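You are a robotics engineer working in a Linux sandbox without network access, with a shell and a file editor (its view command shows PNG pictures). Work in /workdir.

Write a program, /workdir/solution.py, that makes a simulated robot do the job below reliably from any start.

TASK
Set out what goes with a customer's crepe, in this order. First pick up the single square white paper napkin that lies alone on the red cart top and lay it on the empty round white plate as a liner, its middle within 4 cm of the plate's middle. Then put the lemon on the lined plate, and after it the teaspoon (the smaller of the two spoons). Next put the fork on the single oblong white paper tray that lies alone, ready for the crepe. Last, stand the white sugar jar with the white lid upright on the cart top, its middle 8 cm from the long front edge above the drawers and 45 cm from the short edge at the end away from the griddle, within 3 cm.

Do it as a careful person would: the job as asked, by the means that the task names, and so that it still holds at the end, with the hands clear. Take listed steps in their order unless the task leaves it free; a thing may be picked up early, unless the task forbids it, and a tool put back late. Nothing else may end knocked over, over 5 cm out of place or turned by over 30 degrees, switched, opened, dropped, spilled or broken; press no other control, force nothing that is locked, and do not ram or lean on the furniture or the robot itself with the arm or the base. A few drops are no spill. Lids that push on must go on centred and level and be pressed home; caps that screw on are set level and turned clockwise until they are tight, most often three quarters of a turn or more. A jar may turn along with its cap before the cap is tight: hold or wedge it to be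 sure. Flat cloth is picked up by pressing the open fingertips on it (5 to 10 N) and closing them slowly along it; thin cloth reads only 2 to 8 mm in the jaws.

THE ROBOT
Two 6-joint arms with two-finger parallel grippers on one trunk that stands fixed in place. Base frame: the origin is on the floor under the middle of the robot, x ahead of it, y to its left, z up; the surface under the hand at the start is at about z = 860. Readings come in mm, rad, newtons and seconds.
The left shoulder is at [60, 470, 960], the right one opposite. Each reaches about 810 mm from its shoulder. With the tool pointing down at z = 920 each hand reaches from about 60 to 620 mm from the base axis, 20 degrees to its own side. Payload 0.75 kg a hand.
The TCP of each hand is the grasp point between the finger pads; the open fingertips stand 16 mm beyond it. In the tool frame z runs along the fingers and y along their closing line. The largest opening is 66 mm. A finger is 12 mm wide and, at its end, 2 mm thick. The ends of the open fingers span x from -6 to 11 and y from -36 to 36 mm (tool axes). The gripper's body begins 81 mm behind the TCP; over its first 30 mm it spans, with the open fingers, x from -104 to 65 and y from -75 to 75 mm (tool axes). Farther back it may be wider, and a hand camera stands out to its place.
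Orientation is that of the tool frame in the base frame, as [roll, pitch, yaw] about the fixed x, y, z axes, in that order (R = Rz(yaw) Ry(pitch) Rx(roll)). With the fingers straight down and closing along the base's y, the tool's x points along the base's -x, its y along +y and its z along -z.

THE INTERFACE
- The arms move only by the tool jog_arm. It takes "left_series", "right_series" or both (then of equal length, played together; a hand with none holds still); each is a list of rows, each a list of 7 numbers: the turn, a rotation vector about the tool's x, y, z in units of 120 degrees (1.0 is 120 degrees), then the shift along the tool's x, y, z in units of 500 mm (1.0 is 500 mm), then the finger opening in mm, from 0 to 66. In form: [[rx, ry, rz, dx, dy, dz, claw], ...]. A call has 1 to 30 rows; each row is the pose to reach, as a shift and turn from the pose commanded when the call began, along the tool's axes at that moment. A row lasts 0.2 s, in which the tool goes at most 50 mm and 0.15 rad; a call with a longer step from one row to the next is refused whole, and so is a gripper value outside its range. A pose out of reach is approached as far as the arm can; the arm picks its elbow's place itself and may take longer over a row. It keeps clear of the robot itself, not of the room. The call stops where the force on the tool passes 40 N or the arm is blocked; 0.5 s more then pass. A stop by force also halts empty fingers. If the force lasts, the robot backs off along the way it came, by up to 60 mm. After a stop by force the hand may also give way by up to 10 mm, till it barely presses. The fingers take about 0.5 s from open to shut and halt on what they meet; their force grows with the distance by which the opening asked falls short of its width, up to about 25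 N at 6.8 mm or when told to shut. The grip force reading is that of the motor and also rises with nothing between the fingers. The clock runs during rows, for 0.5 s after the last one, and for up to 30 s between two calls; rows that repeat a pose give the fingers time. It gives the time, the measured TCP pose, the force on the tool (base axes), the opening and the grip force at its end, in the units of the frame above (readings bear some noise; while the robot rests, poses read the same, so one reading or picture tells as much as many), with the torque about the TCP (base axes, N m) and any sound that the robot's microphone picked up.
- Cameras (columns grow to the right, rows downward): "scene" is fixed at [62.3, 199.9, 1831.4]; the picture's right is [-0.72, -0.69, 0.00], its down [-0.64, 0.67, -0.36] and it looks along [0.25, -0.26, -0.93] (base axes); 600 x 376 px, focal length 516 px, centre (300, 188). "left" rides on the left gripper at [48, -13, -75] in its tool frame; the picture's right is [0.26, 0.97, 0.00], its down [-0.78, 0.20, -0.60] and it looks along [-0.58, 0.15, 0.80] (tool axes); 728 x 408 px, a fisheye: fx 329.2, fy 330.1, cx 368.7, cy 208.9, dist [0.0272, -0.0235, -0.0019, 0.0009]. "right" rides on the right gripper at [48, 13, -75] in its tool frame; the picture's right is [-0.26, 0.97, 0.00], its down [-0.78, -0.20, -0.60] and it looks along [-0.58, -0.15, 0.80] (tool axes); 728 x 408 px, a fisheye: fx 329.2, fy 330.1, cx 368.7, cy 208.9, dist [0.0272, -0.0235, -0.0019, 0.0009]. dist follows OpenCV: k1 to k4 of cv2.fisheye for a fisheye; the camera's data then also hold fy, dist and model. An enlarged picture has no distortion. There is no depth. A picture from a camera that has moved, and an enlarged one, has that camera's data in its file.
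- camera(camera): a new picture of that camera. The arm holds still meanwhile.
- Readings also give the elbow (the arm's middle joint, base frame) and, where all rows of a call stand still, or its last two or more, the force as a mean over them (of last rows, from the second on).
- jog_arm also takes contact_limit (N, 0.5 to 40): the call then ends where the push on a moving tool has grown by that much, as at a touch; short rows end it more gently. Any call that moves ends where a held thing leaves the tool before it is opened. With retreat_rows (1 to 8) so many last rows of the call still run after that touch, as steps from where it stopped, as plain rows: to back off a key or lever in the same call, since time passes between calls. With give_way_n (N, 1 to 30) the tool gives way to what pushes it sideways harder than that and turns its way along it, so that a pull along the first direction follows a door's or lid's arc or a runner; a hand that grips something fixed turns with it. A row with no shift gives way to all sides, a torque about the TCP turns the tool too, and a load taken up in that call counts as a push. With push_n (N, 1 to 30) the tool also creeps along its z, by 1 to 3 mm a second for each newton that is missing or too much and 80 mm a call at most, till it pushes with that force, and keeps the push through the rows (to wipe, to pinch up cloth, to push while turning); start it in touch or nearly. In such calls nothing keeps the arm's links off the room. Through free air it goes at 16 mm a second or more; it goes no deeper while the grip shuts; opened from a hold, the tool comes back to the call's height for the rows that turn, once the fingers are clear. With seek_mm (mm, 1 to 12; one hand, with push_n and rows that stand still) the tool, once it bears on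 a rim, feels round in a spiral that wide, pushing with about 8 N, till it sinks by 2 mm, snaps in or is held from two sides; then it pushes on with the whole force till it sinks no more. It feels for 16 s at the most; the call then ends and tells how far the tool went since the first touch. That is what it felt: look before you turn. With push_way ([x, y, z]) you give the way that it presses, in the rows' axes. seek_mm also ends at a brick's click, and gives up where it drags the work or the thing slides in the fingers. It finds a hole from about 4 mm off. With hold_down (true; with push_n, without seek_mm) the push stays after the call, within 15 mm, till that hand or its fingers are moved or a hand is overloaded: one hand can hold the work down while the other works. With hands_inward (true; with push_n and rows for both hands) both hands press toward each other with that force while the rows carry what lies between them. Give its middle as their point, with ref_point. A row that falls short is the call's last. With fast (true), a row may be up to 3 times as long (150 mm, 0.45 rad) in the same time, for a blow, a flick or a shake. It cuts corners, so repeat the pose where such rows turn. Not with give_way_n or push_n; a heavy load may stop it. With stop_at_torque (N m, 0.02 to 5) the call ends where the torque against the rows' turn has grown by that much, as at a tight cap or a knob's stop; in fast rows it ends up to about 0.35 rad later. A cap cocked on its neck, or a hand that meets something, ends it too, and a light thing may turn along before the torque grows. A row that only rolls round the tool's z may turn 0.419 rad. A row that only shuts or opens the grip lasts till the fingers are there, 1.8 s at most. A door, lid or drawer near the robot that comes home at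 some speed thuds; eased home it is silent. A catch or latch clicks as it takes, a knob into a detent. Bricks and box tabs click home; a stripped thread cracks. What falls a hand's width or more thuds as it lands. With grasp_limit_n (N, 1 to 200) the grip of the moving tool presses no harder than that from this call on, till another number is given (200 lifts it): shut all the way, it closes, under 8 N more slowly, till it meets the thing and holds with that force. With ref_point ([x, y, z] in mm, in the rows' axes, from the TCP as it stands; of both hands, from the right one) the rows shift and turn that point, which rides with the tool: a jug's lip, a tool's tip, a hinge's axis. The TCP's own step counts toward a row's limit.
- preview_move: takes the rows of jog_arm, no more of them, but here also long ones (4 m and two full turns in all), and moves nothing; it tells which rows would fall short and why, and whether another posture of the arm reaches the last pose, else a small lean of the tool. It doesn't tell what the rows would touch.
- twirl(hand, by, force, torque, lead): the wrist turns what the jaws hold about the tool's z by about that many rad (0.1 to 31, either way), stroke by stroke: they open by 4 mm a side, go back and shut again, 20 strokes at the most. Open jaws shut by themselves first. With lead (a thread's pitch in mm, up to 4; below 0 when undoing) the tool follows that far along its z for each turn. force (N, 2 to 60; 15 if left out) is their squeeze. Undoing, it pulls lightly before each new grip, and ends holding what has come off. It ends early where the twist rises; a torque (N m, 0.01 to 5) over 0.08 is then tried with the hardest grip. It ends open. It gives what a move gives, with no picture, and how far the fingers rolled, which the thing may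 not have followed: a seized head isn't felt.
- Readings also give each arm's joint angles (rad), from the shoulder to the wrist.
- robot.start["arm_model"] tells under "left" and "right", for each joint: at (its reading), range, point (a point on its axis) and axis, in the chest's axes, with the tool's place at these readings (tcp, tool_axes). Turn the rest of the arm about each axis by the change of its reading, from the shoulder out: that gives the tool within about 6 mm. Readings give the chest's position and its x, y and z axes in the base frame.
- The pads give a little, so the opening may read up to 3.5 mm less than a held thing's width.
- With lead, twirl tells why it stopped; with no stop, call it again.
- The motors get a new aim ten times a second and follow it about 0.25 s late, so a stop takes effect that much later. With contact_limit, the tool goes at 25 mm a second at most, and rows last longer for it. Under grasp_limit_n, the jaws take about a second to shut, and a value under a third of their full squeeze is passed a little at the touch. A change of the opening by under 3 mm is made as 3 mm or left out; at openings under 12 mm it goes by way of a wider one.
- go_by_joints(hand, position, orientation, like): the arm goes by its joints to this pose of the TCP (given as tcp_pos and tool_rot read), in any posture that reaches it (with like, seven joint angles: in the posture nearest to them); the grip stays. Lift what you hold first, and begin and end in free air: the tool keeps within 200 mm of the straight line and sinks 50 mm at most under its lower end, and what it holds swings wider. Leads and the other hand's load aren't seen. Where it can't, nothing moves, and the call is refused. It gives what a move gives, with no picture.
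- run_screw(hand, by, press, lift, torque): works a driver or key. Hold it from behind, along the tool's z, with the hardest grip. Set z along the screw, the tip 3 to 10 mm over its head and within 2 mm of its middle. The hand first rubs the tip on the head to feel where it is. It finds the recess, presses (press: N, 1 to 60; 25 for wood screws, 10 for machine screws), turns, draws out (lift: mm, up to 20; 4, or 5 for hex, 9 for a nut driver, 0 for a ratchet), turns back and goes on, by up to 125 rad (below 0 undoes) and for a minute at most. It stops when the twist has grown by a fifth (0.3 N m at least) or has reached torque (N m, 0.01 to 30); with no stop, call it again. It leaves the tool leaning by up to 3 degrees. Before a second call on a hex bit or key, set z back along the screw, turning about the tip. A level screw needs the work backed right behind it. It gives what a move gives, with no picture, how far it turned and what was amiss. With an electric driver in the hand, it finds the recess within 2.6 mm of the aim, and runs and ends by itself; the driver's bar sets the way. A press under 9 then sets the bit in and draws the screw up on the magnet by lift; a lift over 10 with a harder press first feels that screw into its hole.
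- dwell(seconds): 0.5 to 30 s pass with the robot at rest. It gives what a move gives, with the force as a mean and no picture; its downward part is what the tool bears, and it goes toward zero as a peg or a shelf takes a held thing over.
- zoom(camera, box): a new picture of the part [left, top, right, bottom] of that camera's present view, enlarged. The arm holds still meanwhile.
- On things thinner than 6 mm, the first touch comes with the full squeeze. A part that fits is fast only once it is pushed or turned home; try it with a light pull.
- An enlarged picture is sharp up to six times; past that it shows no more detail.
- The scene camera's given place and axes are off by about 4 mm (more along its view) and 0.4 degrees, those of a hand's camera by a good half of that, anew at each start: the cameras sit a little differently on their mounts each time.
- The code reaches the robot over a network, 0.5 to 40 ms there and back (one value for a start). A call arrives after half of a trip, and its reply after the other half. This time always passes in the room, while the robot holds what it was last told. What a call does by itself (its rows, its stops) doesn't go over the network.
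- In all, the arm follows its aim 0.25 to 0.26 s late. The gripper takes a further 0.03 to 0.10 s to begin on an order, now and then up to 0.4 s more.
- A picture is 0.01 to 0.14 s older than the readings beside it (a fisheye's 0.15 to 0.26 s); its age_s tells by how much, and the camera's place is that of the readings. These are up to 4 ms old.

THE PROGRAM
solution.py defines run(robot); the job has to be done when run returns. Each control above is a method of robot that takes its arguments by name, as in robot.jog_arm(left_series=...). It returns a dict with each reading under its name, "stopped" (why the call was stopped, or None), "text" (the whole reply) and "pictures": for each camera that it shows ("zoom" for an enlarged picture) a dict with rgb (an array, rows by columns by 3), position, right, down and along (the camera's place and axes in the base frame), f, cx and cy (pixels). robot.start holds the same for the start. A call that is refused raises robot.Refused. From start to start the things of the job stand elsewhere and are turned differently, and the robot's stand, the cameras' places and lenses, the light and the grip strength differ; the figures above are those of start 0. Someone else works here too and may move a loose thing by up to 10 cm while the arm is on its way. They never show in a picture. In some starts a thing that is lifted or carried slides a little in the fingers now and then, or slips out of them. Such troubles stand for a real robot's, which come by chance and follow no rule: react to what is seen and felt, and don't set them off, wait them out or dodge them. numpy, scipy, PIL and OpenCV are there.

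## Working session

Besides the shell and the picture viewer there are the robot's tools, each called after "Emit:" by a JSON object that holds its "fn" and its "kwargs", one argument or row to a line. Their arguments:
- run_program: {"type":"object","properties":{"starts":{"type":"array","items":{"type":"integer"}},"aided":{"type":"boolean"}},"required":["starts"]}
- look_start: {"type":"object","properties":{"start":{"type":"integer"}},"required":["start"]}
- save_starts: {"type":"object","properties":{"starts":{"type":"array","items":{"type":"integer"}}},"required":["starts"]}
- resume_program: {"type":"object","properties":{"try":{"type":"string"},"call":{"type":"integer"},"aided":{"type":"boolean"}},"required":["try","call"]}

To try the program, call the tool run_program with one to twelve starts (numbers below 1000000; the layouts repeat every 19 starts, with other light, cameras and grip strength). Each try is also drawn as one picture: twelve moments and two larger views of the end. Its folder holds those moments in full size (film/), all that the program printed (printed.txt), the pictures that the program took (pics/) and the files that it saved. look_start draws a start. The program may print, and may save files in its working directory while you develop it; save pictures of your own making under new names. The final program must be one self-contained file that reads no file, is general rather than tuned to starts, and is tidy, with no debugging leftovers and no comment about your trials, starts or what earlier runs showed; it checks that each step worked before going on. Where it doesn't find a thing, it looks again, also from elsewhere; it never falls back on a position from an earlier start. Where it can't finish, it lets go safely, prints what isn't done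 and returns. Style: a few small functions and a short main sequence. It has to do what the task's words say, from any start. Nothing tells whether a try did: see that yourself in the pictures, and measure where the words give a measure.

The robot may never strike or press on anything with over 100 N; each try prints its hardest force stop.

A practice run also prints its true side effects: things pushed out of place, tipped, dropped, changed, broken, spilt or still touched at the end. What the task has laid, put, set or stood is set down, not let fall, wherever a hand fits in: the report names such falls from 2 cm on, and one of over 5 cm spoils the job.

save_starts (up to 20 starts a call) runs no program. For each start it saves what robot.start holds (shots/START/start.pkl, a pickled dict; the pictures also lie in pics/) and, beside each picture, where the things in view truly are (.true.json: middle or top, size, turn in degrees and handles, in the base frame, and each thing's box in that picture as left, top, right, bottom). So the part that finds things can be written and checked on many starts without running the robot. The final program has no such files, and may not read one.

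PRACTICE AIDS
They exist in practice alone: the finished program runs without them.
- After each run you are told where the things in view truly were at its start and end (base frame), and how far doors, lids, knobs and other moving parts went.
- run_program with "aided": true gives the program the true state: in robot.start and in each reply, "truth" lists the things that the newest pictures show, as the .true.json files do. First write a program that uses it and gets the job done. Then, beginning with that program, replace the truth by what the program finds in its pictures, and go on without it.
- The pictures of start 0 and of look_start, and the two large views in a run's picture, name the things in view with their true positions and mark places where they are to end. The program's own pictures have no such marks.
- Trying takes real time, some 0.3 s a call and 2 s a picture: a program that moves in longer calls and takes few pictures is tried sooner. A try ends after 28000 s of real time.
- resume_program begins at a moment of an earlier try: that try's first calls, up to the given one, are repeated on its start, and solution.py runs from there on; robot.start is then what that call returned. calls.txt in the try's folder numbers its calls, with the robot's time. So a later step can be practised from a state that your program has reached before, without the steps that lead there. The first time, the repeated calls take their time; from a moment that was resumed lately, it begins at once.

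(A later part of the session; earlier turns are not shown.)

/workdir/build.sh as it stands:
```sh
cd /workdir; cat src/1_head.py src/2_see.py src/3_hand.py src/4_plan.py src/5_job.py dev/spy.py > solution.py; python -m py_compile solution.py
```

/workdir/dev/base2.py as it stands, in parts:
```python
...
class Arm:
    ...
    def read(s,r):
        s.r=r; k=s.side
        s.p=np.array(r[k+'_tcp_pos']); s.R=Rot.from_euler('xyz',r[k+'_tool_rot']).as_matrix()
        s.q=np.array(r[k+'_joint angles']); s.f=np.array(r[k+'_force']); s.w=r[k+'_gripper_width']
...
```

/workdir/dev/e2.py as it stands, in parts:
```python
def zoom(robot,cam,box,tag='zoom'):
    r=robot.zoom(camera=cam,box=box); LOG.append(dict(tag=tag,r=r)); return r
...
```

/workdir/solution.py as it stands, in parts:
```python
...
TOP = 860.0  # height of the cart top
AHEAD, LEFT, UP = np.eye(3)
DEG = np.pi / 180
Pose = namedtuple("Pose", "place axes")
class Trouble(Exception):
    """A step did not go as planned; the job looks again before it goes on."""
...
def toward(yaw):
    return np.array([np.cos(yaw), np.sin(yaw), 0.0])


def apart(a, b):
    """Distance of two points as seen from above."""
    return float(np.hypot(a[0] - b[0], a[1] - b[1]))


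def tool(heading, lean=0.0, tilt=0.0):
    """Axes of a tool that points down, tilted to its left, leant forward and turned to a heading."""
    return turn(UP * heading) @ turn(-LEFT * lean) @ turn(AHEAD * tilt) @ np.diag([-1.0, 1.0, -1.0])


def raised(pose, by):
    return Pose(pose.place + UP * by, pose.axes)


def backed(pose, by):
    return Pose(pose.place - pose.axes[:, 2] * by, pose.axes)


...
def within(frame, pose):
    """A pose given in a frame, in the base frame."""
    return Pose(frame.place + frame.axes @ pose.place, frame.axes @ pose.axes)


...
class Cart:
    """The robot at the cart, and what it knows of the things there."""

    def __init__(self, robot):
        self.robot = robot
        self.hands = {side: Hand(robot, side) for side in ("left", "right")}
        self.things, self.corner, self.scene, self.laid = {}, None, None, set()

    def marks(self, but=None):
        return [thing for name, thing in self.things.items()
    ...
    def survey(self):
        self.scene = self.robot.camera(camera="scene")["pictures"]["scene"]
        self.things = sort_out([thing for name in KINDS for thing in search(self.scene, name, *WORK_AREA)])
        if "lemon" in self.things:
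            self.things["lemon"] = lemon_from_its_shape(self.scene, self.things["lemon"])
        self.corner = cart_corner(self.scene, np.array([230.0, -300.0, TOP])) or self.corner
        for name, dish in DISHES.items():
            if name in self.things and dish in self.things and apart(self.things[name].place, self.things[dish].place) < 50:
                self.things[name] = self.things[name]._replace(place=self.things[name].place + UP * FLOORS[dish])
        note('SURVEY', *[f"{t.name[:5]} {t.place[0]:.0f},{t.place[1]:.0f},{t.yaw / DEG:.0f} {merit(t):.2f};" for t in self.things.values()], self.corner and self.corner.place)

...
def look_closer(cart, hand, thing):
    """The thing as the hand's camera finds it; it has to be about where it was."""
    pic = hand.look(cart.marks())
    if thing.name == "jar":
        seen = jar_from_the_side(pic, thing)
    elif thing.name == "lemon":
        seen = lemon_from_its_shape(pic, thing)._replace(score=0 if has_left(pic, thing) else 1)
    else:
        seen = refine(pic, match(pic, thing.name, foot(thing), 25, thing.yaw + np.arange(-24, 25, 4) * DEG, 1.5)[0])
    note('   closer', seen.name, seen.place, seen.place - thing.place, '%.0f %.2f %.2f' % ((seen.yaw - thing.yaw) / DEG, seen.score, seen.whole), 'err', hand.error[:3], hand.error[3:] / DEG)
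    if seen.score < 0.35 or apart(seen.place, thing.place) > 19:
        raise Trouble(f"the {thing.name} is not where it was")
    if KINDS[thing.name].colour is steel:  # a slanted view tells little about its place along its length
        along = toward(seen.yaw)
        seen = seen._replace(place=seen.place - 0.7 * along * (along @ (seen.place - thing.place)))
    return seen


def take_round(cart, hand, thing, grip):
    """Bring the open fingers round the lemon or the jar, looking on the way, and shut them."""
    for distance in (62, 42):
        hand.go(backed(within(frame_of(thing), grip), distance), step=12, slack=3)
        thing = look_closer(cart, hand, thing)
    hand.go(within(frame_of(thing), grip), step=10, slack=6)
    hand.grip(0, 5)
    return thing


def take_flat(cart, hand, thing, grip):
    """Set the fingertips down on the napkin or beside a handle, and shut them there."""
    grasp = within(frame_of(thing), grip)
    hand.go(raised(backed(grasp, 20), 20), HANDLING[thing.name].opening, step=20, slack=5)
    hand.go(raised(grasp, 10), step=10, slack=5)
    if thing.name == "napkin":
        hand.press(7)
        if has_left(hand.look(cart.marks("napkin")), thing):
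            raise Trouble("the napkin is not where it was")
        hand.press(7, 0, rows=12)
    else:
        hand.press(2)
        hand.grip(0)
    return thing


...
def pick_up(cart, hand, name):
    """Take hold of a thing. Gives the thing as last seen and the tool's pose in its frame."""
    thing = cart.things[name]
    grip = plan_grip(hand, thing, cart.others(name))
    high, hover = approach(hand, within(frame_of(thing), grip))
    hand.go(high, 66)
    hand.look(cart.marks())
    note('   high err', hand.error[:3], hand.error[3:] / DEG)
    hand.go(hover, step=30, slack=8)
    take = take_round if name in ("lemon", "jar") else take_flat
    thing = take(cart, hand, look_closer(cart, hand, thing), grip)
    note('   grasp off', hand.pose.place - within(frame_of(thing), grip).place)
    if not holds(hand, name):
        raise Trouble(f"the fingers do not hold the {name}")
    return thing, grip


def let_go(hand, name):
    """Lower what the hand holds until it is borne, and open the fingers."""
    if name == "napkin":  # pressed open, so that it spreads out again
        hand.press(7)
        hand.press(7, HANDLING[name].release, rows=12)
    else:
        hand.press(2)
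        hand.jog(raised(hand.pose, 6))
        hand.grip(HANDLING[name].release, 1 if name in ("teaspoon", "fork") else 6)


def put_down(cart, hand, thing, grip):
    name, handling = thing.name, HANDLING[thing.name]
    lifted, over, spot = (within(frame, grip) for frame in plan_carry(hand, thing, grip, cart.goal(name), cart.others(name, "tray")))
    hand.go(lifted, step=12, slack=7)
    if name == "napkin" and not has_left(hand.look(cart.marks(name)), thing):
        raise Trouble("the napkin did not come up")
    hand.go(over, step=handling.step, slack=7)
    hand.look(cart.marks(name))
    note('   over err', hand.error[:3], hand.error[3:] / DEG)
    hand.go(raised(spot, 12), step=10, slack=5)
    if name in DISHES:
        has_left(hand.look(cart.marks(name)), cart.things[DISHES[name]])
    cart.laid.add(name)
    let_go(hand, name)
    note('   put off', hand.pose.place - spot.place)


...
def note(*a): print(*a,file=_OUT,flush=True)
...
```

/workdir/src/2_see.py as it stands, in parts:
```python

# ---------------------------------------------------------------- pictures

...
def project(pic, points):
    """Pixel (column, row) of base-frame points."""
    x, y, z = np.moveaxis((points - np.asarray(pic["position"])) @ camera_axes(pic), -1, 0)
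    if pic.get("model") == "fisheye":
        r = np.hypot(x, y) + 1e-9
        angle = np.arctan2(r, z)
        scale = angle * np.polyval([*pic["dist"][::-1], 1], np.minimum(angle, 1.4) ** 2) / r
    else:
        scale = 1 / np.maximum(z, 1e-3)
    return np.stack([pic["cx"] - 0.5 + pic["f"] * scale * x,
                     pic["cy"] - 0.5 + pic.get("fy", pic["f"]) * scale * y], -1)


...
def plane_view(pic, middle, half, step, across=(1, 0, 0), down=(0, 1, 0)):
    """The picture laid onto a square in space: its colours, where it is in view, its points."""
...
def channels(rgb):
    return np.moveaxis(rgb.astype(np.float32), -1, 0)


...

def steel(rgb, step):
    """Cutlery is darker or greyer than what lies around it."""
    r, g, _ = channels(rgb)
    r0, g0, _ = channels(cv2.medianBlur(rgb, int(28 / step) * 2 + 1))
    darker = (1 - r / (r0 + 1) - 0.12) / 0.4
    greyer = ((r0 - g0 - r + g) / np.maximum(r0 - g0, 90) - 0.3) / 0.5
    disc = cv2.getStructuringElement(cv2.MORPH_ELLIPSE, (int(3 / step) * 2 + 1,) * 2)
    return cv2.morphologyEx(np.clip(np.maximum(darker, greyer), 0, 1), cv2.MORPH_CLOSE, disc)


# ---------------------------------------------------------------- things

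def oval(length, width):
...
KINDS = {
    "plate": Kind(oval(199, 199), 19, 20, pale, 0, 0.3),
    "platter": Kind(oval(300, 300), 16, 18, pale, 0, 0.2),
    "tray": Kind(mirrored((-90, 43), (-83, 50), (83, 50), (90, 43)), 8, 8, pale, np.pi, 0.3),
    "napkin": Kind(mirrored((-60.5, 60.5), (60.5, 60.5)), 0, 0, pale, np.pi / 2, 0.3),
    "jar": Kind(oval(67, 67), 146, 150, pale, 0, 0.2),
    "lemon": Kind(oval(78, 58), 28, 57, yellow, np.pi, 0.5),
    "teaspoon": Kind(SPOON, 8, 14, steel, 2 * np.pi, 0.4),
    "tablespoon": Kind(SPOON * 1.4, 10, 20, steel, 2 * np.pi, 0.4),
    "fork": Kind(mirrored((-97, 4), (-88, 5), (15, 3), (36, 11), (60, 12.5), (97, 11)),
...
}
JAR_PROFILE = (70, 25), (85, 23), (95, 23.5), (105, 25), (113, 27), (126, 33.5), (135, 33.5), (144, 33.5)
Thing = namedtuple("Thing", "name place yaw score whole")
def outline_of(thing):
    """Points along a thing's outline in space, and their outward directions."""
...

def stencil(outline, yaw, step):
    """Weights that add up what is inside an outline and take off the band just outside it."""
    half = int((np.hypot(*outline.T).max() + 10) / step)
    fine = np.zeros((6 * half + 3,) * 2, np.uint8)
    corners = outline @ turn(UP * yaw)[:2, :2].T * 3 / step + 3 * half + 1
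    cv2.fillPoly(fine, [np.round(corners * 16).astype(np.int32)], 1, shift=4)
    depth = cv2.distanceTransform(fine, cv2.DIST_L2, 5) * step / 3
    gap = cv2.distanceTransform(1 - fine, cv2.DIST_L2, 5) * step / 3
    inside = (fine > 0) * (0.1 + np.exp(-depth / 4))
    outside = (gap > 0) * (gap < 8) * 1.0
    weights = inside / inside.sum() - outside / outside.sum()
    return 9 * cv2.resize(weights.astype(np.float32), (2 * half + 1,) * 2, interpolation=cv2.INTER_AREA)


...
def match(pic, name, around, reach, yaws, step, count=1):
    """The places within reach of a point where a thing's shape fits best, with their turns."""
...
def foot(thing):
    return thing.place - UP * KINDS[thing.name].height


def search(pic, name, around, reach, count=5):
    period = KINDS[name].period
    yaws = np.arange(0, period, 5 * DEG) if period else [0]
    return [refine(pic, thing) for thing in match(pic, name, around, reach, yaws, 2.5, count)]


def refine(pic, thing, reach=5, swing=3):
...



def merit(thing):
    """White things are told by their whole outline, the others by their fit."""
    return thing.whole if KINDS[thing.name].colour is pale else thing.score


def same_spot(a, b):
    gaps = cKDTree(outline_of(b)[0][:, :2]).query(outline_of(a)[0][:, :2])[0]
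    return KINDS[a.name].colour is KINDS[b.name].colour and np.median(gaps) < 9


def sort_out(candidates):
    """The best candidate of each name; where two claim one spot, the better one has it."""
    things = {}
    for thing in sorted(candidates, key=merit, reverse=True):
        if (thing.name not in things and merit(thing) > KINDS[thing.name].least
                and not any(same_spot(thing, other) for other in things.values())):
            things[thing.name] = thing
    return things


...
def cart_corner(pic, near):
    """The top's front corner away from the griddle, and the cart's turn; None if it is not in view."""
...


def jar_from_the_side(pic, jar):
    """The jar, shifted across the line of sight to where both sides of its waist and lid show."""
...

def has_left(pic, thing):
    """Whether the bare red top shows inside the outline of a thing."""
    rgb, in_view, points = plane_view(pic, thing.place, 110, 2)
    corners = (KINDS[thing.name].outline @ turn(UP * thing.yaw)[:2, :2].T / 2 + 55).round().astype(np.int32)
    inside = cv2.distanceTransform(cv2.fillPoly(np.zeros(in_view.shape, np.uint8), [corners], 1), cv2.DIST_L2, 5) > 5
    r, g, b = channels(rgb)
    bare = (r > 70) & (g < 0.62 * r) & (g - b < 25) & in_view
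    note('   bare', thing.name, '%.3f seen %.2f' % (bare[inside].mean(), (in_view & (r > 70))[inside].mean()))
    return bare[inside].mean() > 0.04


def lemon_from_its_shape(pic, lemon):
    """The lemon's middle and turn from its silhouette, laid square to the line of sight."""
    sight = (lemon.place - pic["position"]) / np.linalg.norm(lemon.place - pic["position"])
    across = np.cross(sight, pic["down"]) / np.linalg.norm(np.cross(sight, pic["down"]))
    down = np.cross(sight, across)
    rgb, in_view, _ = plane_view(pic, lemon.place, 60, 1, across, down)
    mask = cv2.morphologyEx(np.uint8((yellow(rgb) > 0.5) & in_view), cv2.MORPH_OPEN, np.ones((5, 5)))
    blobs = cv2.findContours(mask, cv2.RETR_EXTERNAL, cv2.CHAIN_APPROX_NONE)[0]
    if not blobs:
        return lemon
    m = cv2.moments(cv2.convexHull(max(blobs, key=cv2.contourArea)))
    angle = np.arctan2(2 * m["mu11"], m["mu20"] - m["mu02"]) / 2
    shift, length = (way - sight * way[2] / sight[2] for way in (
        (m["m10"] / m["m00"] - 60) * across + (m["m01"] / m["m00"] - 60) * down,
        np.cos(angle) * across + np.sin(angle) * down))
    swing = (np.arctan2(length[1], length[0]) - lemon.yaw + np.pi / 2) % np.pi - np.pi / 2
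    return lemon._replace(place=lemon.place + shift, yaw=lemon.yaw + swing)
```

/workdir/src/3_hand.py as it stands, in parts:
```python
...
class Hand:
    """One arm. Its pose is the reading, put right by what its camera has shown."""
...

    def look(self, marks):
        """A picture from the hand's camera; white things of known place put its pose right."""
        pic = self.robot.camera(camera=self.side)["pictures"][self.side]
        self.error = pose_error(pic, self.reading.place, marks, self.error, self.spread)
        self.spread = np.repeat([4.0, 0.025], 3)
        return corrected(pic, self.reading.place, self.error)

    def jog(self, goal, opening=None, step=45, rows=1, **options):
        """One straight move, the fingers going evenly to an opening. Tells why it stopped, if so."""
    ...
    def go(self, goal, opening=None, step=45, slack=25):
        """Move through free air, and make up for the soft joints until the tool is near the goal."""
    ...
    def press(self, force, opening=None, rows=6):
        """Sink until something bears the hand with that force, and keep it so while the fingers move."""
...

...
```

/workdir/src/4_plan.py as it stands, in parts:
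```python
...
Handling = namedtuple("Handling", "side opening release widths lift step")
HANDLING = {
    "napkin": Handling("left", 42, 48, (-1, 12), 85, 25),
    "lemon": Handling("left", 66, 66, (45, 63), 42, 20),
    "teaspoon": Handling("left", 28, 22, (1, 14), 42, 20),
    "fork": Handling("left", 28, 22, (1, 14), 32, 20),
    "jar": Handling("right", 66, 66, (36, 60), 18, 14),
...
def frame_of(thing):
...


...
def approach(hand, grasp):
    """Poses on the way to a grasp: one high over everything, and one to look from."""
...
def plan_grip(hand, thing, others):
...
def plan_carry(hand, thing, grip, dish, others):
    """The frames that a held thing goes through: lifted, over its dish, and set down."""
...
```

```bash
cd /workdir && python - <<'EOF'
import re
p='src/2_see.py'; s=open(p).read()
a=s.index('def steel('); b=s.index('# ---------------------------------------------------------------- things')
s=s[:a]+'''def steel(rgb, step):
    """Cutlery is darker, greyer or brighter than what lies around it."""
    r, g, _ = channels(rgb)
    r0, g0, _ = channels(cv2.medianBlur(rgb, int(28 / step) * 2 + 1))
    darker = (1 - r / (r0 + 1) - 0.15) / 0.35
    greyer = ((r0 - g0 - r + g) / np.maximum(r0 - g0, 90) - 0.3) / 0.5
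    brighter = np.minimum((g - g0 - 22) / 35, (r - r0 - 10) / 30)
    disc = cv2.getStructuringElement(cv2.MORPH_ELLIPSE, (int(3.5 / step) * 2 + 1,) * 2)
    return cv2.morphologyEx(np.clip(np.max([darker, greyer, brighter], 0), 0, 1), cv2.MORPH_CLOSE, disc)


'''+s[b:]
s=s.replace('''def stencil(outline''','''def depth_in(thing, points):
    """How far points lie inside the outline of a thing without hollows, as seen from above."""
    edge, outward = outline_of(thing)
    return ((edge * outward).sum(1) - points @ outward.T).min(-1)


def stencil(outline''')
a=s.index('\ndef merit('); b=s.index('def same_spot')
s=s[:a]+'''def merit(thing):
    """White things are told by their whole outline, the others by that and by their fit."""
    return thing.whole if KINDS[thing.name].colour is pale else (thing.score + thing.whole) / 2


'''+s[b:]
a=s.index('def has_left'); b=s.index('def lemon_from_its_shape')
s=s[:a]+'''def has_left(pic, thing):
    """Whether the bare red top shows well inside the outline of a thing."""
    rgb, in_view, points = plane_view(pic, thing.place, 110, 2)
    r, g, b = channels(rgb)
    bare = (r > 70) & (g < 0.62 * r) & (g - b < 25) & in_view
    note('   bare', thing.name, '%.3f' % bare[depth_in(thing, points) > 10].mean())
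    return bare[depth_in(thing, points) > (10 if thing.whole else 42)].mean() > 0.04


def creased_napkin(first, then, pic, now):
    """The napkin in any shape, from a first picture with the things then, and one with those now.

    On the plate it is what has darkened, beside it what is white and was not there before.
    """
    rgb, in_view, points = plane_view(pic, now["plate"].place - 12 * UP, 330, 2)
    (r, g, b), (r0, g0, _), (empty, _, _) = (channels(cv2.GaussianBlur(view, (0, 0), 1.2)) for view in (
        rgb, *(plane_view(first, things["plate"].place - 12 * UP, 330, 2)[0] for things in (now, then))))
    depth = depth_in(now["plate"], points)
    shade = r / (empty + 1)
    darkened = (depth > 4) & (shade < 0.96 * np.percentile(shade[(depth > 8) & (depth < 25)], 60))
    new = (g0 < 0.7 * r0) | (depth_in(then["napkin"], points) > 0)
    white = (depth < -2) & (np.minimum(g, b) > 0.8 * r) & (r > 90) & new
    for name in {"tray", "jar"} & set(now):
        white &= depth_in(now[name], points) < -6
    mask = cv2.morphologyEx(np.uint8((darkened | white) & in_view), cv2.MORPH_CLOSE, np.ones((5, 5)))
    mask = cv2.morphologyEx(mask, cv2.MORPH_OPEN, np.ones((7, 7)))
    blobs = cv2.findContours(mask, cv2.RETR_EXTERNAL, cv2.CHAIN_APPROX_NONE)[0]
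    if not blobs or cv2.contourArea(blob := max(blobs, key=cv2.contourArea)) < 700:
        return None
    (column, row), size, angle = cv2.minAreaRect(blob)
    note('   creased', np.array(size) * 2, 'area', cv2.contourArea(blob) * 4, 'shade %.3f' % (np.median(shade[depth > 60]) / np.percentile(shade[(depth > 8) & (depth < 25)], 60)))
    return Thing("napkin", points[round(row), round(column)] * [1, 1, 0] + TOP * UP, angle * DEG, 1, 0)


'''+s[b:]
open(p,'w').write(s)
p='src/4_plan.py'; s=open(p).read()
s=s.replace('Handling("left", 42, 48, (-1, 12), 85, 25)','Handling("left", 32, 42, (-1, 12), 85, 25)')
open(p,'w').write(s)
EOF
cat > src/5_job.py <<'EOF'


# ---------------------------------------------------------------- the job

STEPS = ("napkin", "lemon", "teaspoon", "fork", "jar")
TRIES = 5
CUTLERY = ("teaspoon", "tablespoon", "fork")
DISHES = {"napkin": "plate", "lemon": "plate", "teaspoon": "plate", "fork": "tray"}
FLOORS = {"plate": 6.0, "tray": 2.0}  # their height over the cart top
JAR_SPOT = Pose(np.array([80.0, 450.0, 0.0]), np.eye(3))  # from the cart's corner
WORK_AREA = np.array([450.0, 80.0, TOP]), 450  # middle and radius of what the hands can get at
LOOKOUTS = {"left": ((300, 250), (470, 200), (380, 30)), "right": ((400, -100), (280, -420))}


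class Cart:
    """The robot at the cart, and what it knows of the things there."""

    def __init__(self, robot):
        self.robot = robot
        self.hands = {side: Hand(robot, side) for side in ("left", "right")}
        self.scene, self.guesses, self.things, self.corner = None, [], {}, None
        self.unlined = None  # a picture with the plate still empty, and the things in it

    def marks(self, but=None):
        return [thing for thing in self.others(but, "jar") if KINDS[thing.name].colour is pale and thing.whole]

    def others(self, *but):
        return [thing for name, thing in self.things.items() if name not in but]

    def take_in(self, pic, things):
        """Note things and the cart's corner as a picture shows them, unless they are known already."""
        self.corner = self.corner or cart_corner(pic, np.array([230.0, -300.0, TOP]))
        for thing in things:
            if thing.name in DISHES:
                dishes = [dish for dish in self.others() if dish.name in FLOORS and depth_in(dish, thing.place) > 0]
                height = max([FLOORS[dish.name] for dish in dishes], default=0) + KINDS[thing.name].height
                thing = thing._replace(place=thing.place * [1, 1, 0] + UP * (TOP + height))
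            self.things.setdefault(thing.name, lemon_from_its_shape(pic, thing) if thing.name == "lemon" else thing)

    def survey(self):
        """Find all things anew with the fixed camera."""
        self.scene = self.robot.camera(camera="scene")["pictures"]["scene"]
        self.guesses = [thing for name in KINDS for thing in search(self.scene, name, *WORK_AREA)]
        self.things = {}
        self.take_in(self.scene, sort_out(self.guesses))
        note('SURVEY', *[f"{t.name[:5]} {t.place[0]:.0f},{t.place[1]:.0f},{t.yaw / DEG:.0f} {merit(t):.2f};" for t in self.things.values()], self.corner and self.corner.place)

    def enlarged(self, place):
        size = np.array(self.scene["rgb"].shape[1::-1])
        half = size / size[1] * 130 * self.scene["f"] / np.linalg.norm(self.scene["position"] - place)
        middle = np.clip(project(self.scene, place), half, size - half)
        return self.robot.zoom(camera="scene", box=[*(middle - half).tolist(), *(middle + half).tolist()])["pictures"]["zoom"]

    def tell_apart(self, name):
        """Make sure of a piece of cutlery in enlarged pictures: on its dish, then wherever it may lie."""
        self.things.pop(name, None)
        guesses = sorted((guess for guess in self.guesses if guess.name == name), key=merit, reverse=True)
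        for place in [self.goal(name).place, *map(foot, guesses)]:
            pic = self.enlarged(place)
            rivals = [thing for rival in CUTLERY for thing in search(pic, rival, place, 70, 2)]
            note('   rivals', place, *[f"{t.name[:3]} {t.score:.2f} {t.whole:.2f};" for t in rivals[::2]])
            self.take_in(pic, [thing for thing in sort_out(rivals) if thing.name == name and merit(thing) > SURE])
            if name in self.things:
                return

    def look_around(self, name):
        """Search for what a step needs with the hands' cameras, from above."""
        for side, hand in self.hands.items():
            for x, y in LOOKOUTS[side]:
                if not self.lacks(name):
                    break
                heading = np.arctan2(y - hand.shoulder[1], x - hand.shoulder[0])
                hand.go(Pose(np.array([x, y, TOP + 230]), tool(heading, 20 * DEG)))
                pic = hand.look(self.marks())
                found = sort_out([thing for kind in KINDS for thing in search(pic, kind, *WORK_AREA)])
                note('AROUND', *[f"{t.name[:5]} {t.place[0]:.0f},{t.place[1]:.0f},{t.yaw / DEG:.0f} {merit(t):.2f};" for t in found])
                self.take_in(pic, [thing for thing in found if thing.name not in CUTLERY or merit(thing) > SURE])
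            hand.go(hand.parked, slack=40)

    def lacks(self, name):
        """What a step needs and is not found."""
        known = {*self.things, "cart's corner"} if self.corner else set(self.things)
        return {name, DISHES.get(name, "cart's corner")} - known

    def find(self, name):
        """Find a step's thing and its goal, if need be from elsewhere."""
        if name in CUTLERY and DISHES[name] in self.things:
            self.tell_apart(name)
        if self.lacks(name) == {"napkin"} and self.unlined:
            self.take_in(self.scene, creased_napkin(*self.unlined, self.scene, self.things))
        if self.lacks(name):
            self.look_around(name)
        if self.lacks(name):
            raise Trouble("not found: " + ", ".join(self.lacks(name)))
        self.unlined = self.unlined or (self.scene, self.things)
        note('FOUND', self.things[name], 'off %.0f' % apart(self.things[name].place, self.goal(name).place))

    def goal(self, name):
        if name == "jar":
            return within(self.corner, JAR_SPOT)
        return raised(frame_of(self.things[DISHES[name]]), FLOORS[DISHES[name]])

    def done(self, name):
        thing = self.things[name]
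        if name in ("napkin", "jar"):
            return apart(thing.place, self.goal(name).place) < (28 if name == "napkin" else 18)
        return depth_in(self.things[DISHES[name]], 0.25 * thing.place + 0.75 * outline_of(thing)[0]).min() > 0


def look_closer(cart, hand, thing):
    """The thing as the hand's camera finds it; it has to be about where it was."""
    pic = hand.look(cart.marks())
    if thing.name == "jar":
        seen = jar_from_the_side(pic, thing)
    elif thing.name == "lemon":
        seen = lemon_from_its_shape(pic, thing)._replace(score=0 if has_left(pic, thing) else 1)
    elif thing.whole:
        seen = refine(pic, match(pic, thing.name, foot(thing), 25, thing.yaw + np.arange(-24, 25, 4) * DEG, 1.5)[0])
    else:
        seen = thing
    note('   closer', seen.name, seen.place, seen.place - thing.place, '%.0f %.2f %.2f' % ((seen.yaw - thing.yaw) / DEG, seen.score, seen.whole), 'err', hand.error[:3], hand.error[3:] / DEG)
    if seen.score < 0.35 or apart(seen.place, thing.place) > 19:
        raise Trouble(f"the {thing.name} is not where it was")
    if thing.name in CUTLERY:  # a slanted view tells little about its place along its length
        along = toward(seen.yaw)
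        seen = seen._replace(place=seen.place - 0.7 * along * (along @ (seen.place - thing.place)))
    return seen


def take_round(cart, hand, thing, grip):
    """Bring the open fingers round the lemon or the jar, looking on the way, and shut them."""
    for distance in (62, 42):
        hand.go(backed(within(frame_of(thing), grip), distance), step=12, slack=3)
        thing = look_closer(cart, hand, thing)
    hand.go(within(frame_of(thing), grip), step=10, slack=6)
    hand.grip(0, 5)
    return thing


def take_flat(cart, hand, thing, grip):
    """Set the fingertips down on the napkin or beside a handle, and shut them there."""
    grasp = within(frame_of(thing), grip)
    hand.go(raised(backed(grasp, 20), 20), HANDLING[thing.name].opening, step=20, slack=5)
    hand.go(raised(grasp, 10), step=10, slack=5)
    if thing.name == "napkin":
        hand.press(7)
        if has_left(hand.look(cart.marks("napkin")), thing):
            raise Trouble("the napkin is not where it was")
        hand.press(7, 0, rows=12)
    else:
        hand.look(cart.marks())
        hand.press(2)
        hand.grip(0)
    return thing


def holds(hand, name):
    least, most = HANDLING[name].widths
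    return hand.opening == 0 and least <= hand.width - hand.shut_width <= most


def pick_up(cart, hand, name):
    """Take hold of a thing. Gives the thing as last seen and the tool's pose in its frame."""
    thing = cart.things[name]
    grip = plan_grip(hand, thing, cart.others(name))
    high, hover = approach(hand, within(frame_of(thing), grip))
    hand.go(high, 66)
    hand.look(cart.marks())
    note('   high err', hand.error[:3], hand.error[3:] / DEG)
    hand.go(hover, step=30, slack=8)
    take = take_round if name in ("lemon", "jar") else take_flat
    thing = take(cart, hand, look_closer(cart, hand, thing), grip)
    note('   grasp off', hand.pose.place - within(frame_of(thing), grip).place)
    if not holds(hand, name):
        raise Trouble(f"the fingers do not hold the {name}")
    return thing, grip


def let_go(hand, name):
    """Lower what the hand holds until it is borne, and open the fingers."""
    if name == "napkin":  # pressed open, so that it spreads out again
        hand.press(7)
        hand.press(7, HANDLING[name].release, rows=12)
    else:
        hand.press(2)
        hand.jog(raised(hand.pose, 6))
        hand.grip(HANDLING[name].release, 1 if name in CUTLERY else 6)


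def put_down(cart, hand, thing, grip):
    """Carry a thing low over the top to its goal; if that fails, take it back to where it was."""
    name, handling = thing.name, HANDLING[thing.name]
    frames = plan_carry(hand, thing, grip, cart.goal(name), cart.others(name, "tray"))
    lifted, over, spot, origin = (within(frame, grip) for frame in (*frames, frame_of(thing)))
    try:
        hand.go(lifted, step=12, slack=7)
        hand.go(over, step=handling.step, slack=7)
        hand.look(cart.marks(name))
        note('   over err', hand.error[:3], hand.error[3:] / DEG)
        hand.go(raised(spot, 12), step=10, slack=5)
        if name in DISHES and has_left(hand.look(cart.marks(name)), cart.things[DISHES[name]]):
            raise Trouble(f"the {DISHES[name]} is not where it was")
    except Trouble:
        for pose in (raised(hand.pose, lifted.place[2] - hand.pose.place[2]), lifted, raised(origin, 12)):
            if holds(hand, name):
                hand.jog(pose, step=handling.step)
        raise
    finally:
        if holds(hand, name):
            let_go(hand, name)
    note('   put off', hand.pose.place - spot.place)


def withdraw(hand, opening):
    """Open the fingers, take the hand away from what it is at, and park it."""
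    if hand.opening < opening:
        hand.grip(opening, 4)
    hand.jog(raised(backed(hand.pose, 20), 0 if hand.side == "right" else 15), step=10)
    hand.jog(backed(hand.pose, 60), step=20)
    hand.jog(approach(hand, backed(hand.pose, -100))[0], step=35)
    hand.go(hand.parked, 66, slack=40)


def do_step(cart, name):
    """Bring a thing to its goal, and try again until the fixed camera shows it there."""
    hand = cart.hands[HANDLING[name].side]
    cart.find(name)
    for _ in range(TRIES):
        note('STEP', name)
        try:
            put_down(cart, hand, *pick_up(cart, hand, name))
        except Trouble as trouble:
            print(trouble); note('TROUBLE', trouble)
        finally:
            withdraw(hand, HANDLING[name].release)
        cart.survey()
        cart.find(name)
        if cart.done(name):
            return
    raise Trouble(f"the {name} does not get to its place")


def run(robot):
    cart, open_steps = Cart(robot), list(STEPS)
    try:
        for hand in cart.hands.values():
            hand.get_ready()
        cart.survey()
        for name in STEPS:
            do_step(cart, name)
            open_steps.remove(name)
        cart.enlarged(cart.goal("lemon").place)  # debug
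    except (Trouble, robot.Refused) as trouble:
        print(f"{trouble}; not done: {', '.join(open_steps)}")
EOF
python - <<'EOF'
p='/workdir/src/2_see.py'; s=open(p).read()
s=s.replace('''    things = {}
    for thing in sorted(candidates, key=merit, reverse=True):''','''    things = {}
    for thing in sorted(candidates, key=merit, reverse=True):''')
s=s.replace('''            things[thing.name] = thing
    return things
''','''            things[thing.name] = thing
    return [things[name] for name in KINDS if name in things]
''')
s=s.replace('''< 700:
        return None''','''< 700:
        return []''').replace('''    return Thing("napkin", points[round(row), round(column)] * [1, 1, 0] + TOP * UP, angle * DEG, 1, 0)''','''    return [Thing("napkin", points[round(row), round(column)], angle * DEG, 1, 0)]''')
s=s.replace('JAR_PROFILE =','SURE = 0.5  # merit from which cutlery, seen enlarged or from close by, is trusted\nJAR_PROFILE =')
open(p,'w').write(s)
p='/workdir/src/3_hand.py'; s=open(p).read()
s=s.replace('''    def look(self, marks):''','''    def get_ready(self):
        """Go out of the fixed camera's way, and learn what the empty fingers read when shut."""
        self.go(self.parked, slack=40)
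        self.grip(0)
        self.shut_width = self.width
        note('SHUT', self.width)
        self.grip(66)

    def look(self, marks):''')
open(p,'w').write(s)
EOF
sh build.sh
cat > tmp/p11.py <<'EOF'
import pickle,sys
src=open('solution.py').read().split('# ---- development only')[0]; note=print; exec(src)
np.set_printoptions(precision=1,suppress=True)
for run in ['009_start0','009_start5']:
    L=pickle.load(open(f'runs/{run}/log.pkl','rb'))[1]
    S=[r['pictures']['scene'] for n,k,r in L if n=='camera' and k['camera']=='scene'][:2]
    T=[{t.name:t for t in sort_out([t for n in KINDS for t in search(p,n,*WORK_AREA)])} for p in S]
    print({k:round(merit(v),2) for k,v in T[0].items()})
    print(creased_napkin(S[0],T[0],S[1],T[1]),T[1]['plate'].place)
    print(creased_napkin(S[0],T[0],S[0],T[0]),T[0]['napkin'].place)
EOF
python tmp/p11.py
```

```text
{'plate': 0.95, 'platter': 0.35, 'tray': 0.57, 'napkin': 0.54, 'jar': 0.4, 'lemon': np.float32(0.77), 'teaspoon': np.float32(0.88), 'tablespoon': np.float32(0.87), 'fork': np.float32(0.62)}
   creased [131.3 140.4] area 15812.0 shade 0.903
[Thing(name='napkin', place=array([479.5, 194. , 867. ]), yaw=1.4659193120128677, score=1, whole=0)] [481.5 200.  879. ]
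   creased [118. 118.] area 13512.0 shade 1.000
[Thing(name='napkin', place=array([291.5, 222. , 867. ]), yaw=1.5707963267948966, score=1, whole=0)] [291.5 221.  860. ]
{'plate': 0.77, 'platter': 0.83, 'tray': 0.52, 'napkin': 0.92, 'jar': 0.78, 'lemon': np.float32(0.79), 'teaspoon': np.float32(0.76), 'tablespoon': np.float32(0.41), 'fork': np.float32(0.58)}
   creased [139.4 108.7] area 12866.0 shade 0.897
[Thing(name='napkin', place=array([481.5, 197. , 867. ]), yaw=0.04441521861968957, score=1, whole=0)] [477.5 205.  879. ]
   creased [112.9 114. ] area 12394.0 shade 1.000
[Thing(name='napkin', place=array([291.5, 225. , 867. ]), yaw=0.024994794644126853, score=1, whole=0)] [288.5 226.5 860. ]
```

Emit:
{"fn": "run_program", "kwargs": {
  "starts": [4,5,8,9,10,17],
  "aided": true
}}

```text
start 4: the program ran to its end; ended at 261 s after 157 calls; force stops 0; side effects: none; picture: runs/011_start4/film.png
truly, at the start (base frame, mm): paper napkin middle [290.0, 330.0, 860.0], its own corners [[228.0, 388.0, 860.0], [232.0, 267.0, 860.0], [353.0, 272.0, 860.0], [348.0, 393.0, 860.0]], 100% lying open; side plate middle [480.0, 310.0, 870.0], turned -90.0 degrees; lemon middle [440.0, 50.0, 888.0], turned -85.0 degrees; teaspoon middle [538.0, 70.0, 867.0], turned -117.0 degrees; fork middle [370.0, 100.0, 871.0], turned -90.0 degrees; paper tray middle [270.0, 100.0, 864.0], turned 0.0 degrees; sugar jar middle [450.0, -50.0, 928.0], turned -90.0 degrees; cart front strip top [320.0, 590.0, 860.0], turned -90.0 degrees; white sugar lid middle [450.0, -50.0, 994.0], turned -90.0 degrees; crepe griddle plug middle [510.0, 593.0, 978.0], turned 180.0 degrees; crepe middle [620.0, -200.0, 866.0], its own corners [[534.0, -114.0, 866.0], [533.0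, -287.0, 866.0], [707.0, -287.0, 866.0], [695.0, -99.0, 866.0]], 100% lying open; crepe platter middle [620.0, -200.0, 869.0], turned -90.0 degrees; steel ladle tray middle [715.0, 347.0, 868.0], turned -89.0 degrees
truly, at the end (base frame, mm): paper napkin middle [477.0, 315.0, 870.0], its own corners [[427.0, 371.0, 873.0], [419.0, 274.0, 866.0], [529.0, 267.0, 866.0], [538.0, 351.0, 875.0]], 80% lying open; side plate middle [480.0, 310.0, 870.0], turned -90.0 degrees; lemon middle [482.0, 337.0, 895.0], turned -5.0 degrees; teaspoon middle [453.0, 283.0, 876.0], turned -34.0 degrees; fork middle [268.0, 101.0, 874.0], turned -88.0 degrees; paper tray middle [270.0, 101.0, 864.0], turned 0.0 degrees; sugar jar middle [268.0, -107.0, 928.0], turned -89.0 degrees; cart front strip top [320.0, 590.0, 860.0], turned -90.0 degrees; white sugar lid middle [268.0, -107.0, 994.0], turned -89.0 degrees
the fingers do not hold the teaspoon

start 5: the program ran to its end; ended at 237 s after 145 calls; force stops 0; side effects: none; picture: runs/011_start5/film.png
truly, at the start (base frame, mm): paper napkin middle [290.0, 230.0, 860.0], its own corners [[227.0, 288.0, 860.0], [232.0, 167.0, 860.0], [353.0, 172.0, 860.0], [348.0, 293.0, 860.0]], 100% lying open; side plate middle [480.0, 210.0, 870.0], turned -90.0 degrees; lemon middle [439.0, 15.0, 888.0], turned 179.0 degrees; teaspoon middle [593.0, -36.0, 867.0], turned 3.0 degrees; fork middle [370.0, 0.0, 871.0], turned -90.0 degrees; paper tray middle [270.0, 0.0, 864.0], turned 0.0 degrees; sugar jar middle [450.0, -150.0, 928.0], turned -90.0 degrees; cart front strip top [320.0, 490.0, 860.0], turned -90.0 degrees; white sugar lid middle [450.0, -150.0, 994.0], turned -90.0 degrees; crepe griddle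 plug middle [510.0, 493.0, 978.0], turned 180.0 degrees; steel ladle tray middle [715.0, 247.0, 868.0], turned -89.0 degrees; crepe middle [620.0, -300.0, 866.0], its own corners [[534.0, -214.0, 866.0], [533.0, -387.0, 866.0], [707.0, -387.0, 866.0], [695.0, -199.0, 866.0]], 100% lying open; crepe platter middle [620.0, -300.0, 869.0], turned -90.0 degrees
truly, at the end (base frame, mm): paper napkin middle [479.0, 204.0, 870.0], its own corners [[424.0, 255.0, 868.0], [423.0, 167.0, 869.0], [533.0, 147.0, 873.0], [539.0, 252.0, 868.0]], 86% lying open; side plate middle [480.0, 210.0, 870.0], turned -90.0 degrees; lemon middle [487.0, 234.0, 895.0], turned -179.0 degrees; teaspoon middle [500.0, 183.0, 875.0], turned 33.0 degrees; fork middle [270.0, 3.0, 874.0], turned -88.0 degrees; paper tray middle [270.0, 0.0, 864.0], turned 0.0 degrees; sugar jar middle [273.0, -201.0, 928.0], turned -90.0 degrees; cart front strip top [320.0, 490.0, 860.0], turned -90.0 degrees; white sugar lid middle [273.0, -201.0, 994.0], turned -90.0 degrees

start 8: the program ran to its end; ended at 247 s after 143 calls; force stops 0; side effects: none; picture: runs/011_start8/film.png
truly, at the start (base frame, mm): paper napkin middle [290.0, 330.0, 860.0], its own corners [[227.0, 388.0, 860.0], [232.0, 267.0, 860.0], [353.0, 272.0, 860.0], [348.0, 393.0, 860.0]], 100% lying open; side plate middle [480.0, 310.0, 870.0], turned -90.0 degrees; lemon middle [437.0, 50.0, 888.0], turned 2.0 degrees; teaspoon middle [670.0, 107.0, 867.0], turned -177.0 degrees; fork middle [370.0, 100.0, 871.0], turned -90.0 degrees; paper tray middle [270.0, 100.0, 864.0], turned 0.0 degrees; sugar jar middle [450.0, -50.0, 928.0], turned -90.0 degrees; cart front strip top [320.0, 590.0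, 860.0], turned -90.0 degrees; white sugar lid middle [450.0, -50.0, 994.0], turned -90.0 degrees; crepe griddle plug middle [510.0, 593.0, 978.0], turned -180.0 degrees; crepe middle [620.0, -200.0, 866.0], its own corners [[534.0, -114.0, 866.0], [533.0, -287.0, 866.0], [707.0, -287.0, 866.0], [695.0, -99.0, 866.0]], 100% lying open; crepe platter middle [620.0, -200.0, 869.0], turned -90.0 degrees
truly, at the end (base frame, mm): paper napkin middle [471.0, 303.0, 870.0], its own corners [[428.0, 362.0, 871.0], [400.0, 287.0, 874.0], [500.0, 228.0, 874.0], [538.0, 335.0, 866.0]], 87% lying open; side plate middle [480.0, 310.0, 870.0], turned -90.0 degrees; lemon middle [480.0, 335.0, 895.0], turned 7.0 degrees; teaspoon middle [494.0, 271.0, 876.0], turned -142.0 degrees; fork middle [276.0, 109.0, 875.0], turned -85.0 degrees; paper tray middle [270.0, 100.0, 864.0], turned 0.0 degrees; sugar jar middle [271.0, -103.0, 928.0], turned -89.0 degrees; cart front strip top [320.0, 590.0, 860.0], turned -90.0 degrees; white sugar lid middle [271.0, -103.0, 994.0], turned -89.0 degrees
the left hand was stopped: stopped in row 7 (left hand): the held thing left the tool; the commanded pose is now the measured one

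start 9: the program ran to its end; ended at 318 s after 198 calls; force stops 0; side effects: none; picture: runs/011_start9/film.png
truly, at the start (base frame, mm): paper napkin middle [290.0, 280.0, 860.0], its own corners [[227.0, 338.0, 860.0], [232.0, 217.0, 860.0], [353.0, 222.0, 860.0], [348.0, 343.0, 860.0]], 100% lying open; side plate middle [480.0, 260.0, 870.0], turned -90.0 degrees; lemon middle [444.0, 10.0, 888.0], turned 102.0 degrees; teaspoon middle [607.0, 32.0, 867.0], turned 9.0 degrees; fork middle [370.0, 50.0, 871.0], turned -90.0 degrees; paper tray middle [270.0, 50.0, 864.0], turned 0.0 degrees; sugar jar middle [450.0, -100.0, 928.0], turned -90.0 degrees; cart front strip top [320.0, 540.0, 860.0], turned -90.0 degrees; white sugar lid middle [450.0, -100.0, 994.0], turned -90.0 degrees; crepe middle [620.0, -250.0, 866.0], its own corners [[534.0, -164.0, 866.0], [533.0, -337.0, 866.0], [707.0, -337.0, 866.0], [695.0, -149.0, 866.0]], 100% lying open; crepe platter middle [620.0, -250.0, 869.0], turned -90.0 degrees
truly, at the end (base frame, mm): paper napkin middle [471.0, 256.0, 871.0], its own corners [[418.0, 305.0, 872.0], [415.0, 212.0, 873.0], [526.0, 205.0, 866.0], [530.0, 305.0, 869.0]], 84% lying open; side plate middle [480.0, 260.0, 870.0], turned -90.0 degrees; lemon middle [481.0, 288.0, 895.0], turned -175.0 degrees; teaspoon middle [493.0, 232.0, 875.0], turned 35.0 degrees; fork middle [229.0, 75.0, 874.0], turned -113.0 degrees; paper tray middle [229.0, 74.0, 864.0], turned -26.0 degrees; sugar jar middle [269.0, -157.0, 928.0], turned -89.0 degrees; cart front strip top [320.0, 540.0, 860.0], turned -90.0 degrees; white sugar lid middle [269.0, -157.0, 994.0], turned -89.0 degrees
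the fingers do not hold the fork
the tray is not where it was

start 10: the program ran to its end; ended at 312 s after 187 calls; force stops 0; side effects: none; picture: runs/011_start10/film.png
truly, at the start (base frame, mm): paper napkin middle [290.0, 230.0, 860.0], its own corners [[227.0, 288.0, 860.0], [232.0, 167.0, 860.0], [353.0, 172.0, 860.0], [348.0, 293.0, 860.0]], 100% lying open; side plate middle [480.0, 210.0, 870.0], turned -90.0 degrees; lemon middle [443.0, -58.0, 888.0], turned 165.0 degrees; teaspoon middle [608.0, -5.0, 867.0], turned -30.0 degrees; fork middle [370.0, 0.0, 871.0], turned -90.0 degrees; paper tray middle [270.0, 0.0, 864.0], turned 0.0 degrees; sugar jar middle [450.0, -150.0, 928.0], turned -90.0 degrees; cart front strip top [320.0, 490.0, 860.0], turned -90.0 degrees; white sugar lid middle [450.0, -150.0, 994.0], turned -90.0 degrees; crepe griddle plug middle [510.0, 493.0, 978.0], turned 180.0 degrees
truly, at the end (base frame, mm): paper napkin middle [477.0, 214.0, 871.0], its own corners [[431.0, 276.0, 877.0], [416.0, 170.0, 871.0], [523.0, 159.0, 875.0], [541.0, 242.0, 882.0]], 79% lying open; side plate middle [480.0, 210.0, 870.0], turned -90.0 degrees; lemon middle [490.0, 232.0, 895.0], turned 174.0 degrees; teaspoon middle [488.0, 180.0, 876.0], turned 35.0 degrees; fork middle [267.0, 1.0, 874.0], turned -88.0 degrees; paper tray middle [270.0, 0.0, 864.0], turned 0.0 degrees; sugar jar middle [275.0, -200.0, 928.0], turned -91.0 degrees; cart front strip top [320.0, 490.0, 860.0], turned -90.0 degrees; white sugar lid middle [275.0, -200.0, 994.0], turned -91.0 degrees
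the left hand was stopped: stopped in row 4 (left hand): the held thing left the tool; the commanded pose is now the measured one
the fingers do not hold the teaspoon

start 17: the program ran to its end; ended at 372 s after 213 calls; force stops 0; side effects: none; picture: runs/011_start17/film.png
truly, at the start (base frame, mm): paper napkin middle [340.0, 330.0, 860.0], its own corners [[278.0, 388.0, 860.0], [282.0, 267.0, 860.0], [403.0, 272.0, 860.0], [398.0, 392.0, 860.0]], 100% lying open; side plate middle [530.0, 310.0, 870.0], turned -90.0 degrees; lemon middle [500.0, 85.0, 888.0], turned 159.0 degrees; teaspoon middle [649.0, 110.0, 867.0], turned 176.0 degrees; fork middle [420.0, 100.0, 871.0], turned -90.0 degrees; paper tray middle [320.0, 100.0, 864.0], turned 0.0 degrees; sugar jar middle [500.0, -50.0, 928.0], turned -90.0 degrees; cart front strip top [370.0, 590.0, 860.0], turned -90.0 degrees; white sugar lid middle [500.0, -50.0, 994.0], turned -90.0 degrees
truly, at the end (base frame, mm): paper napkin middle [524.0, 320.0, 874.0], its own corners [[478.0, 340.0, 906.0], [485.0, 286.0, 887.0], [564.0, 271.0, 867.0], [569.0, 342.0, 879.0]], 53% lying open; side plate middle [530.0, 310.0, 870.0], turned -90.0 degrees; lemon middle [530.0, 333.0, 895.0], turned -179.0 degrees; teaspoon middle [551.0, 270.0, 877.0], turned -128.0 degrees; fork middle [316.0, 105.0, 875.0], turned -89.0 degrees; paper tray middle [320.0, 100.0, 864.0], turned 0.0 degrees; sugar jar middle [326.0, -103.0, 928.0], turned -90.0 degrees; cart front strip top [370.0, 590.0, 860.0], turned -90.0 degrees; white sugar lid middle [326.0, -103.0, 994.0], turned -90.0 degrees
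the fingers do not hold the fork
```

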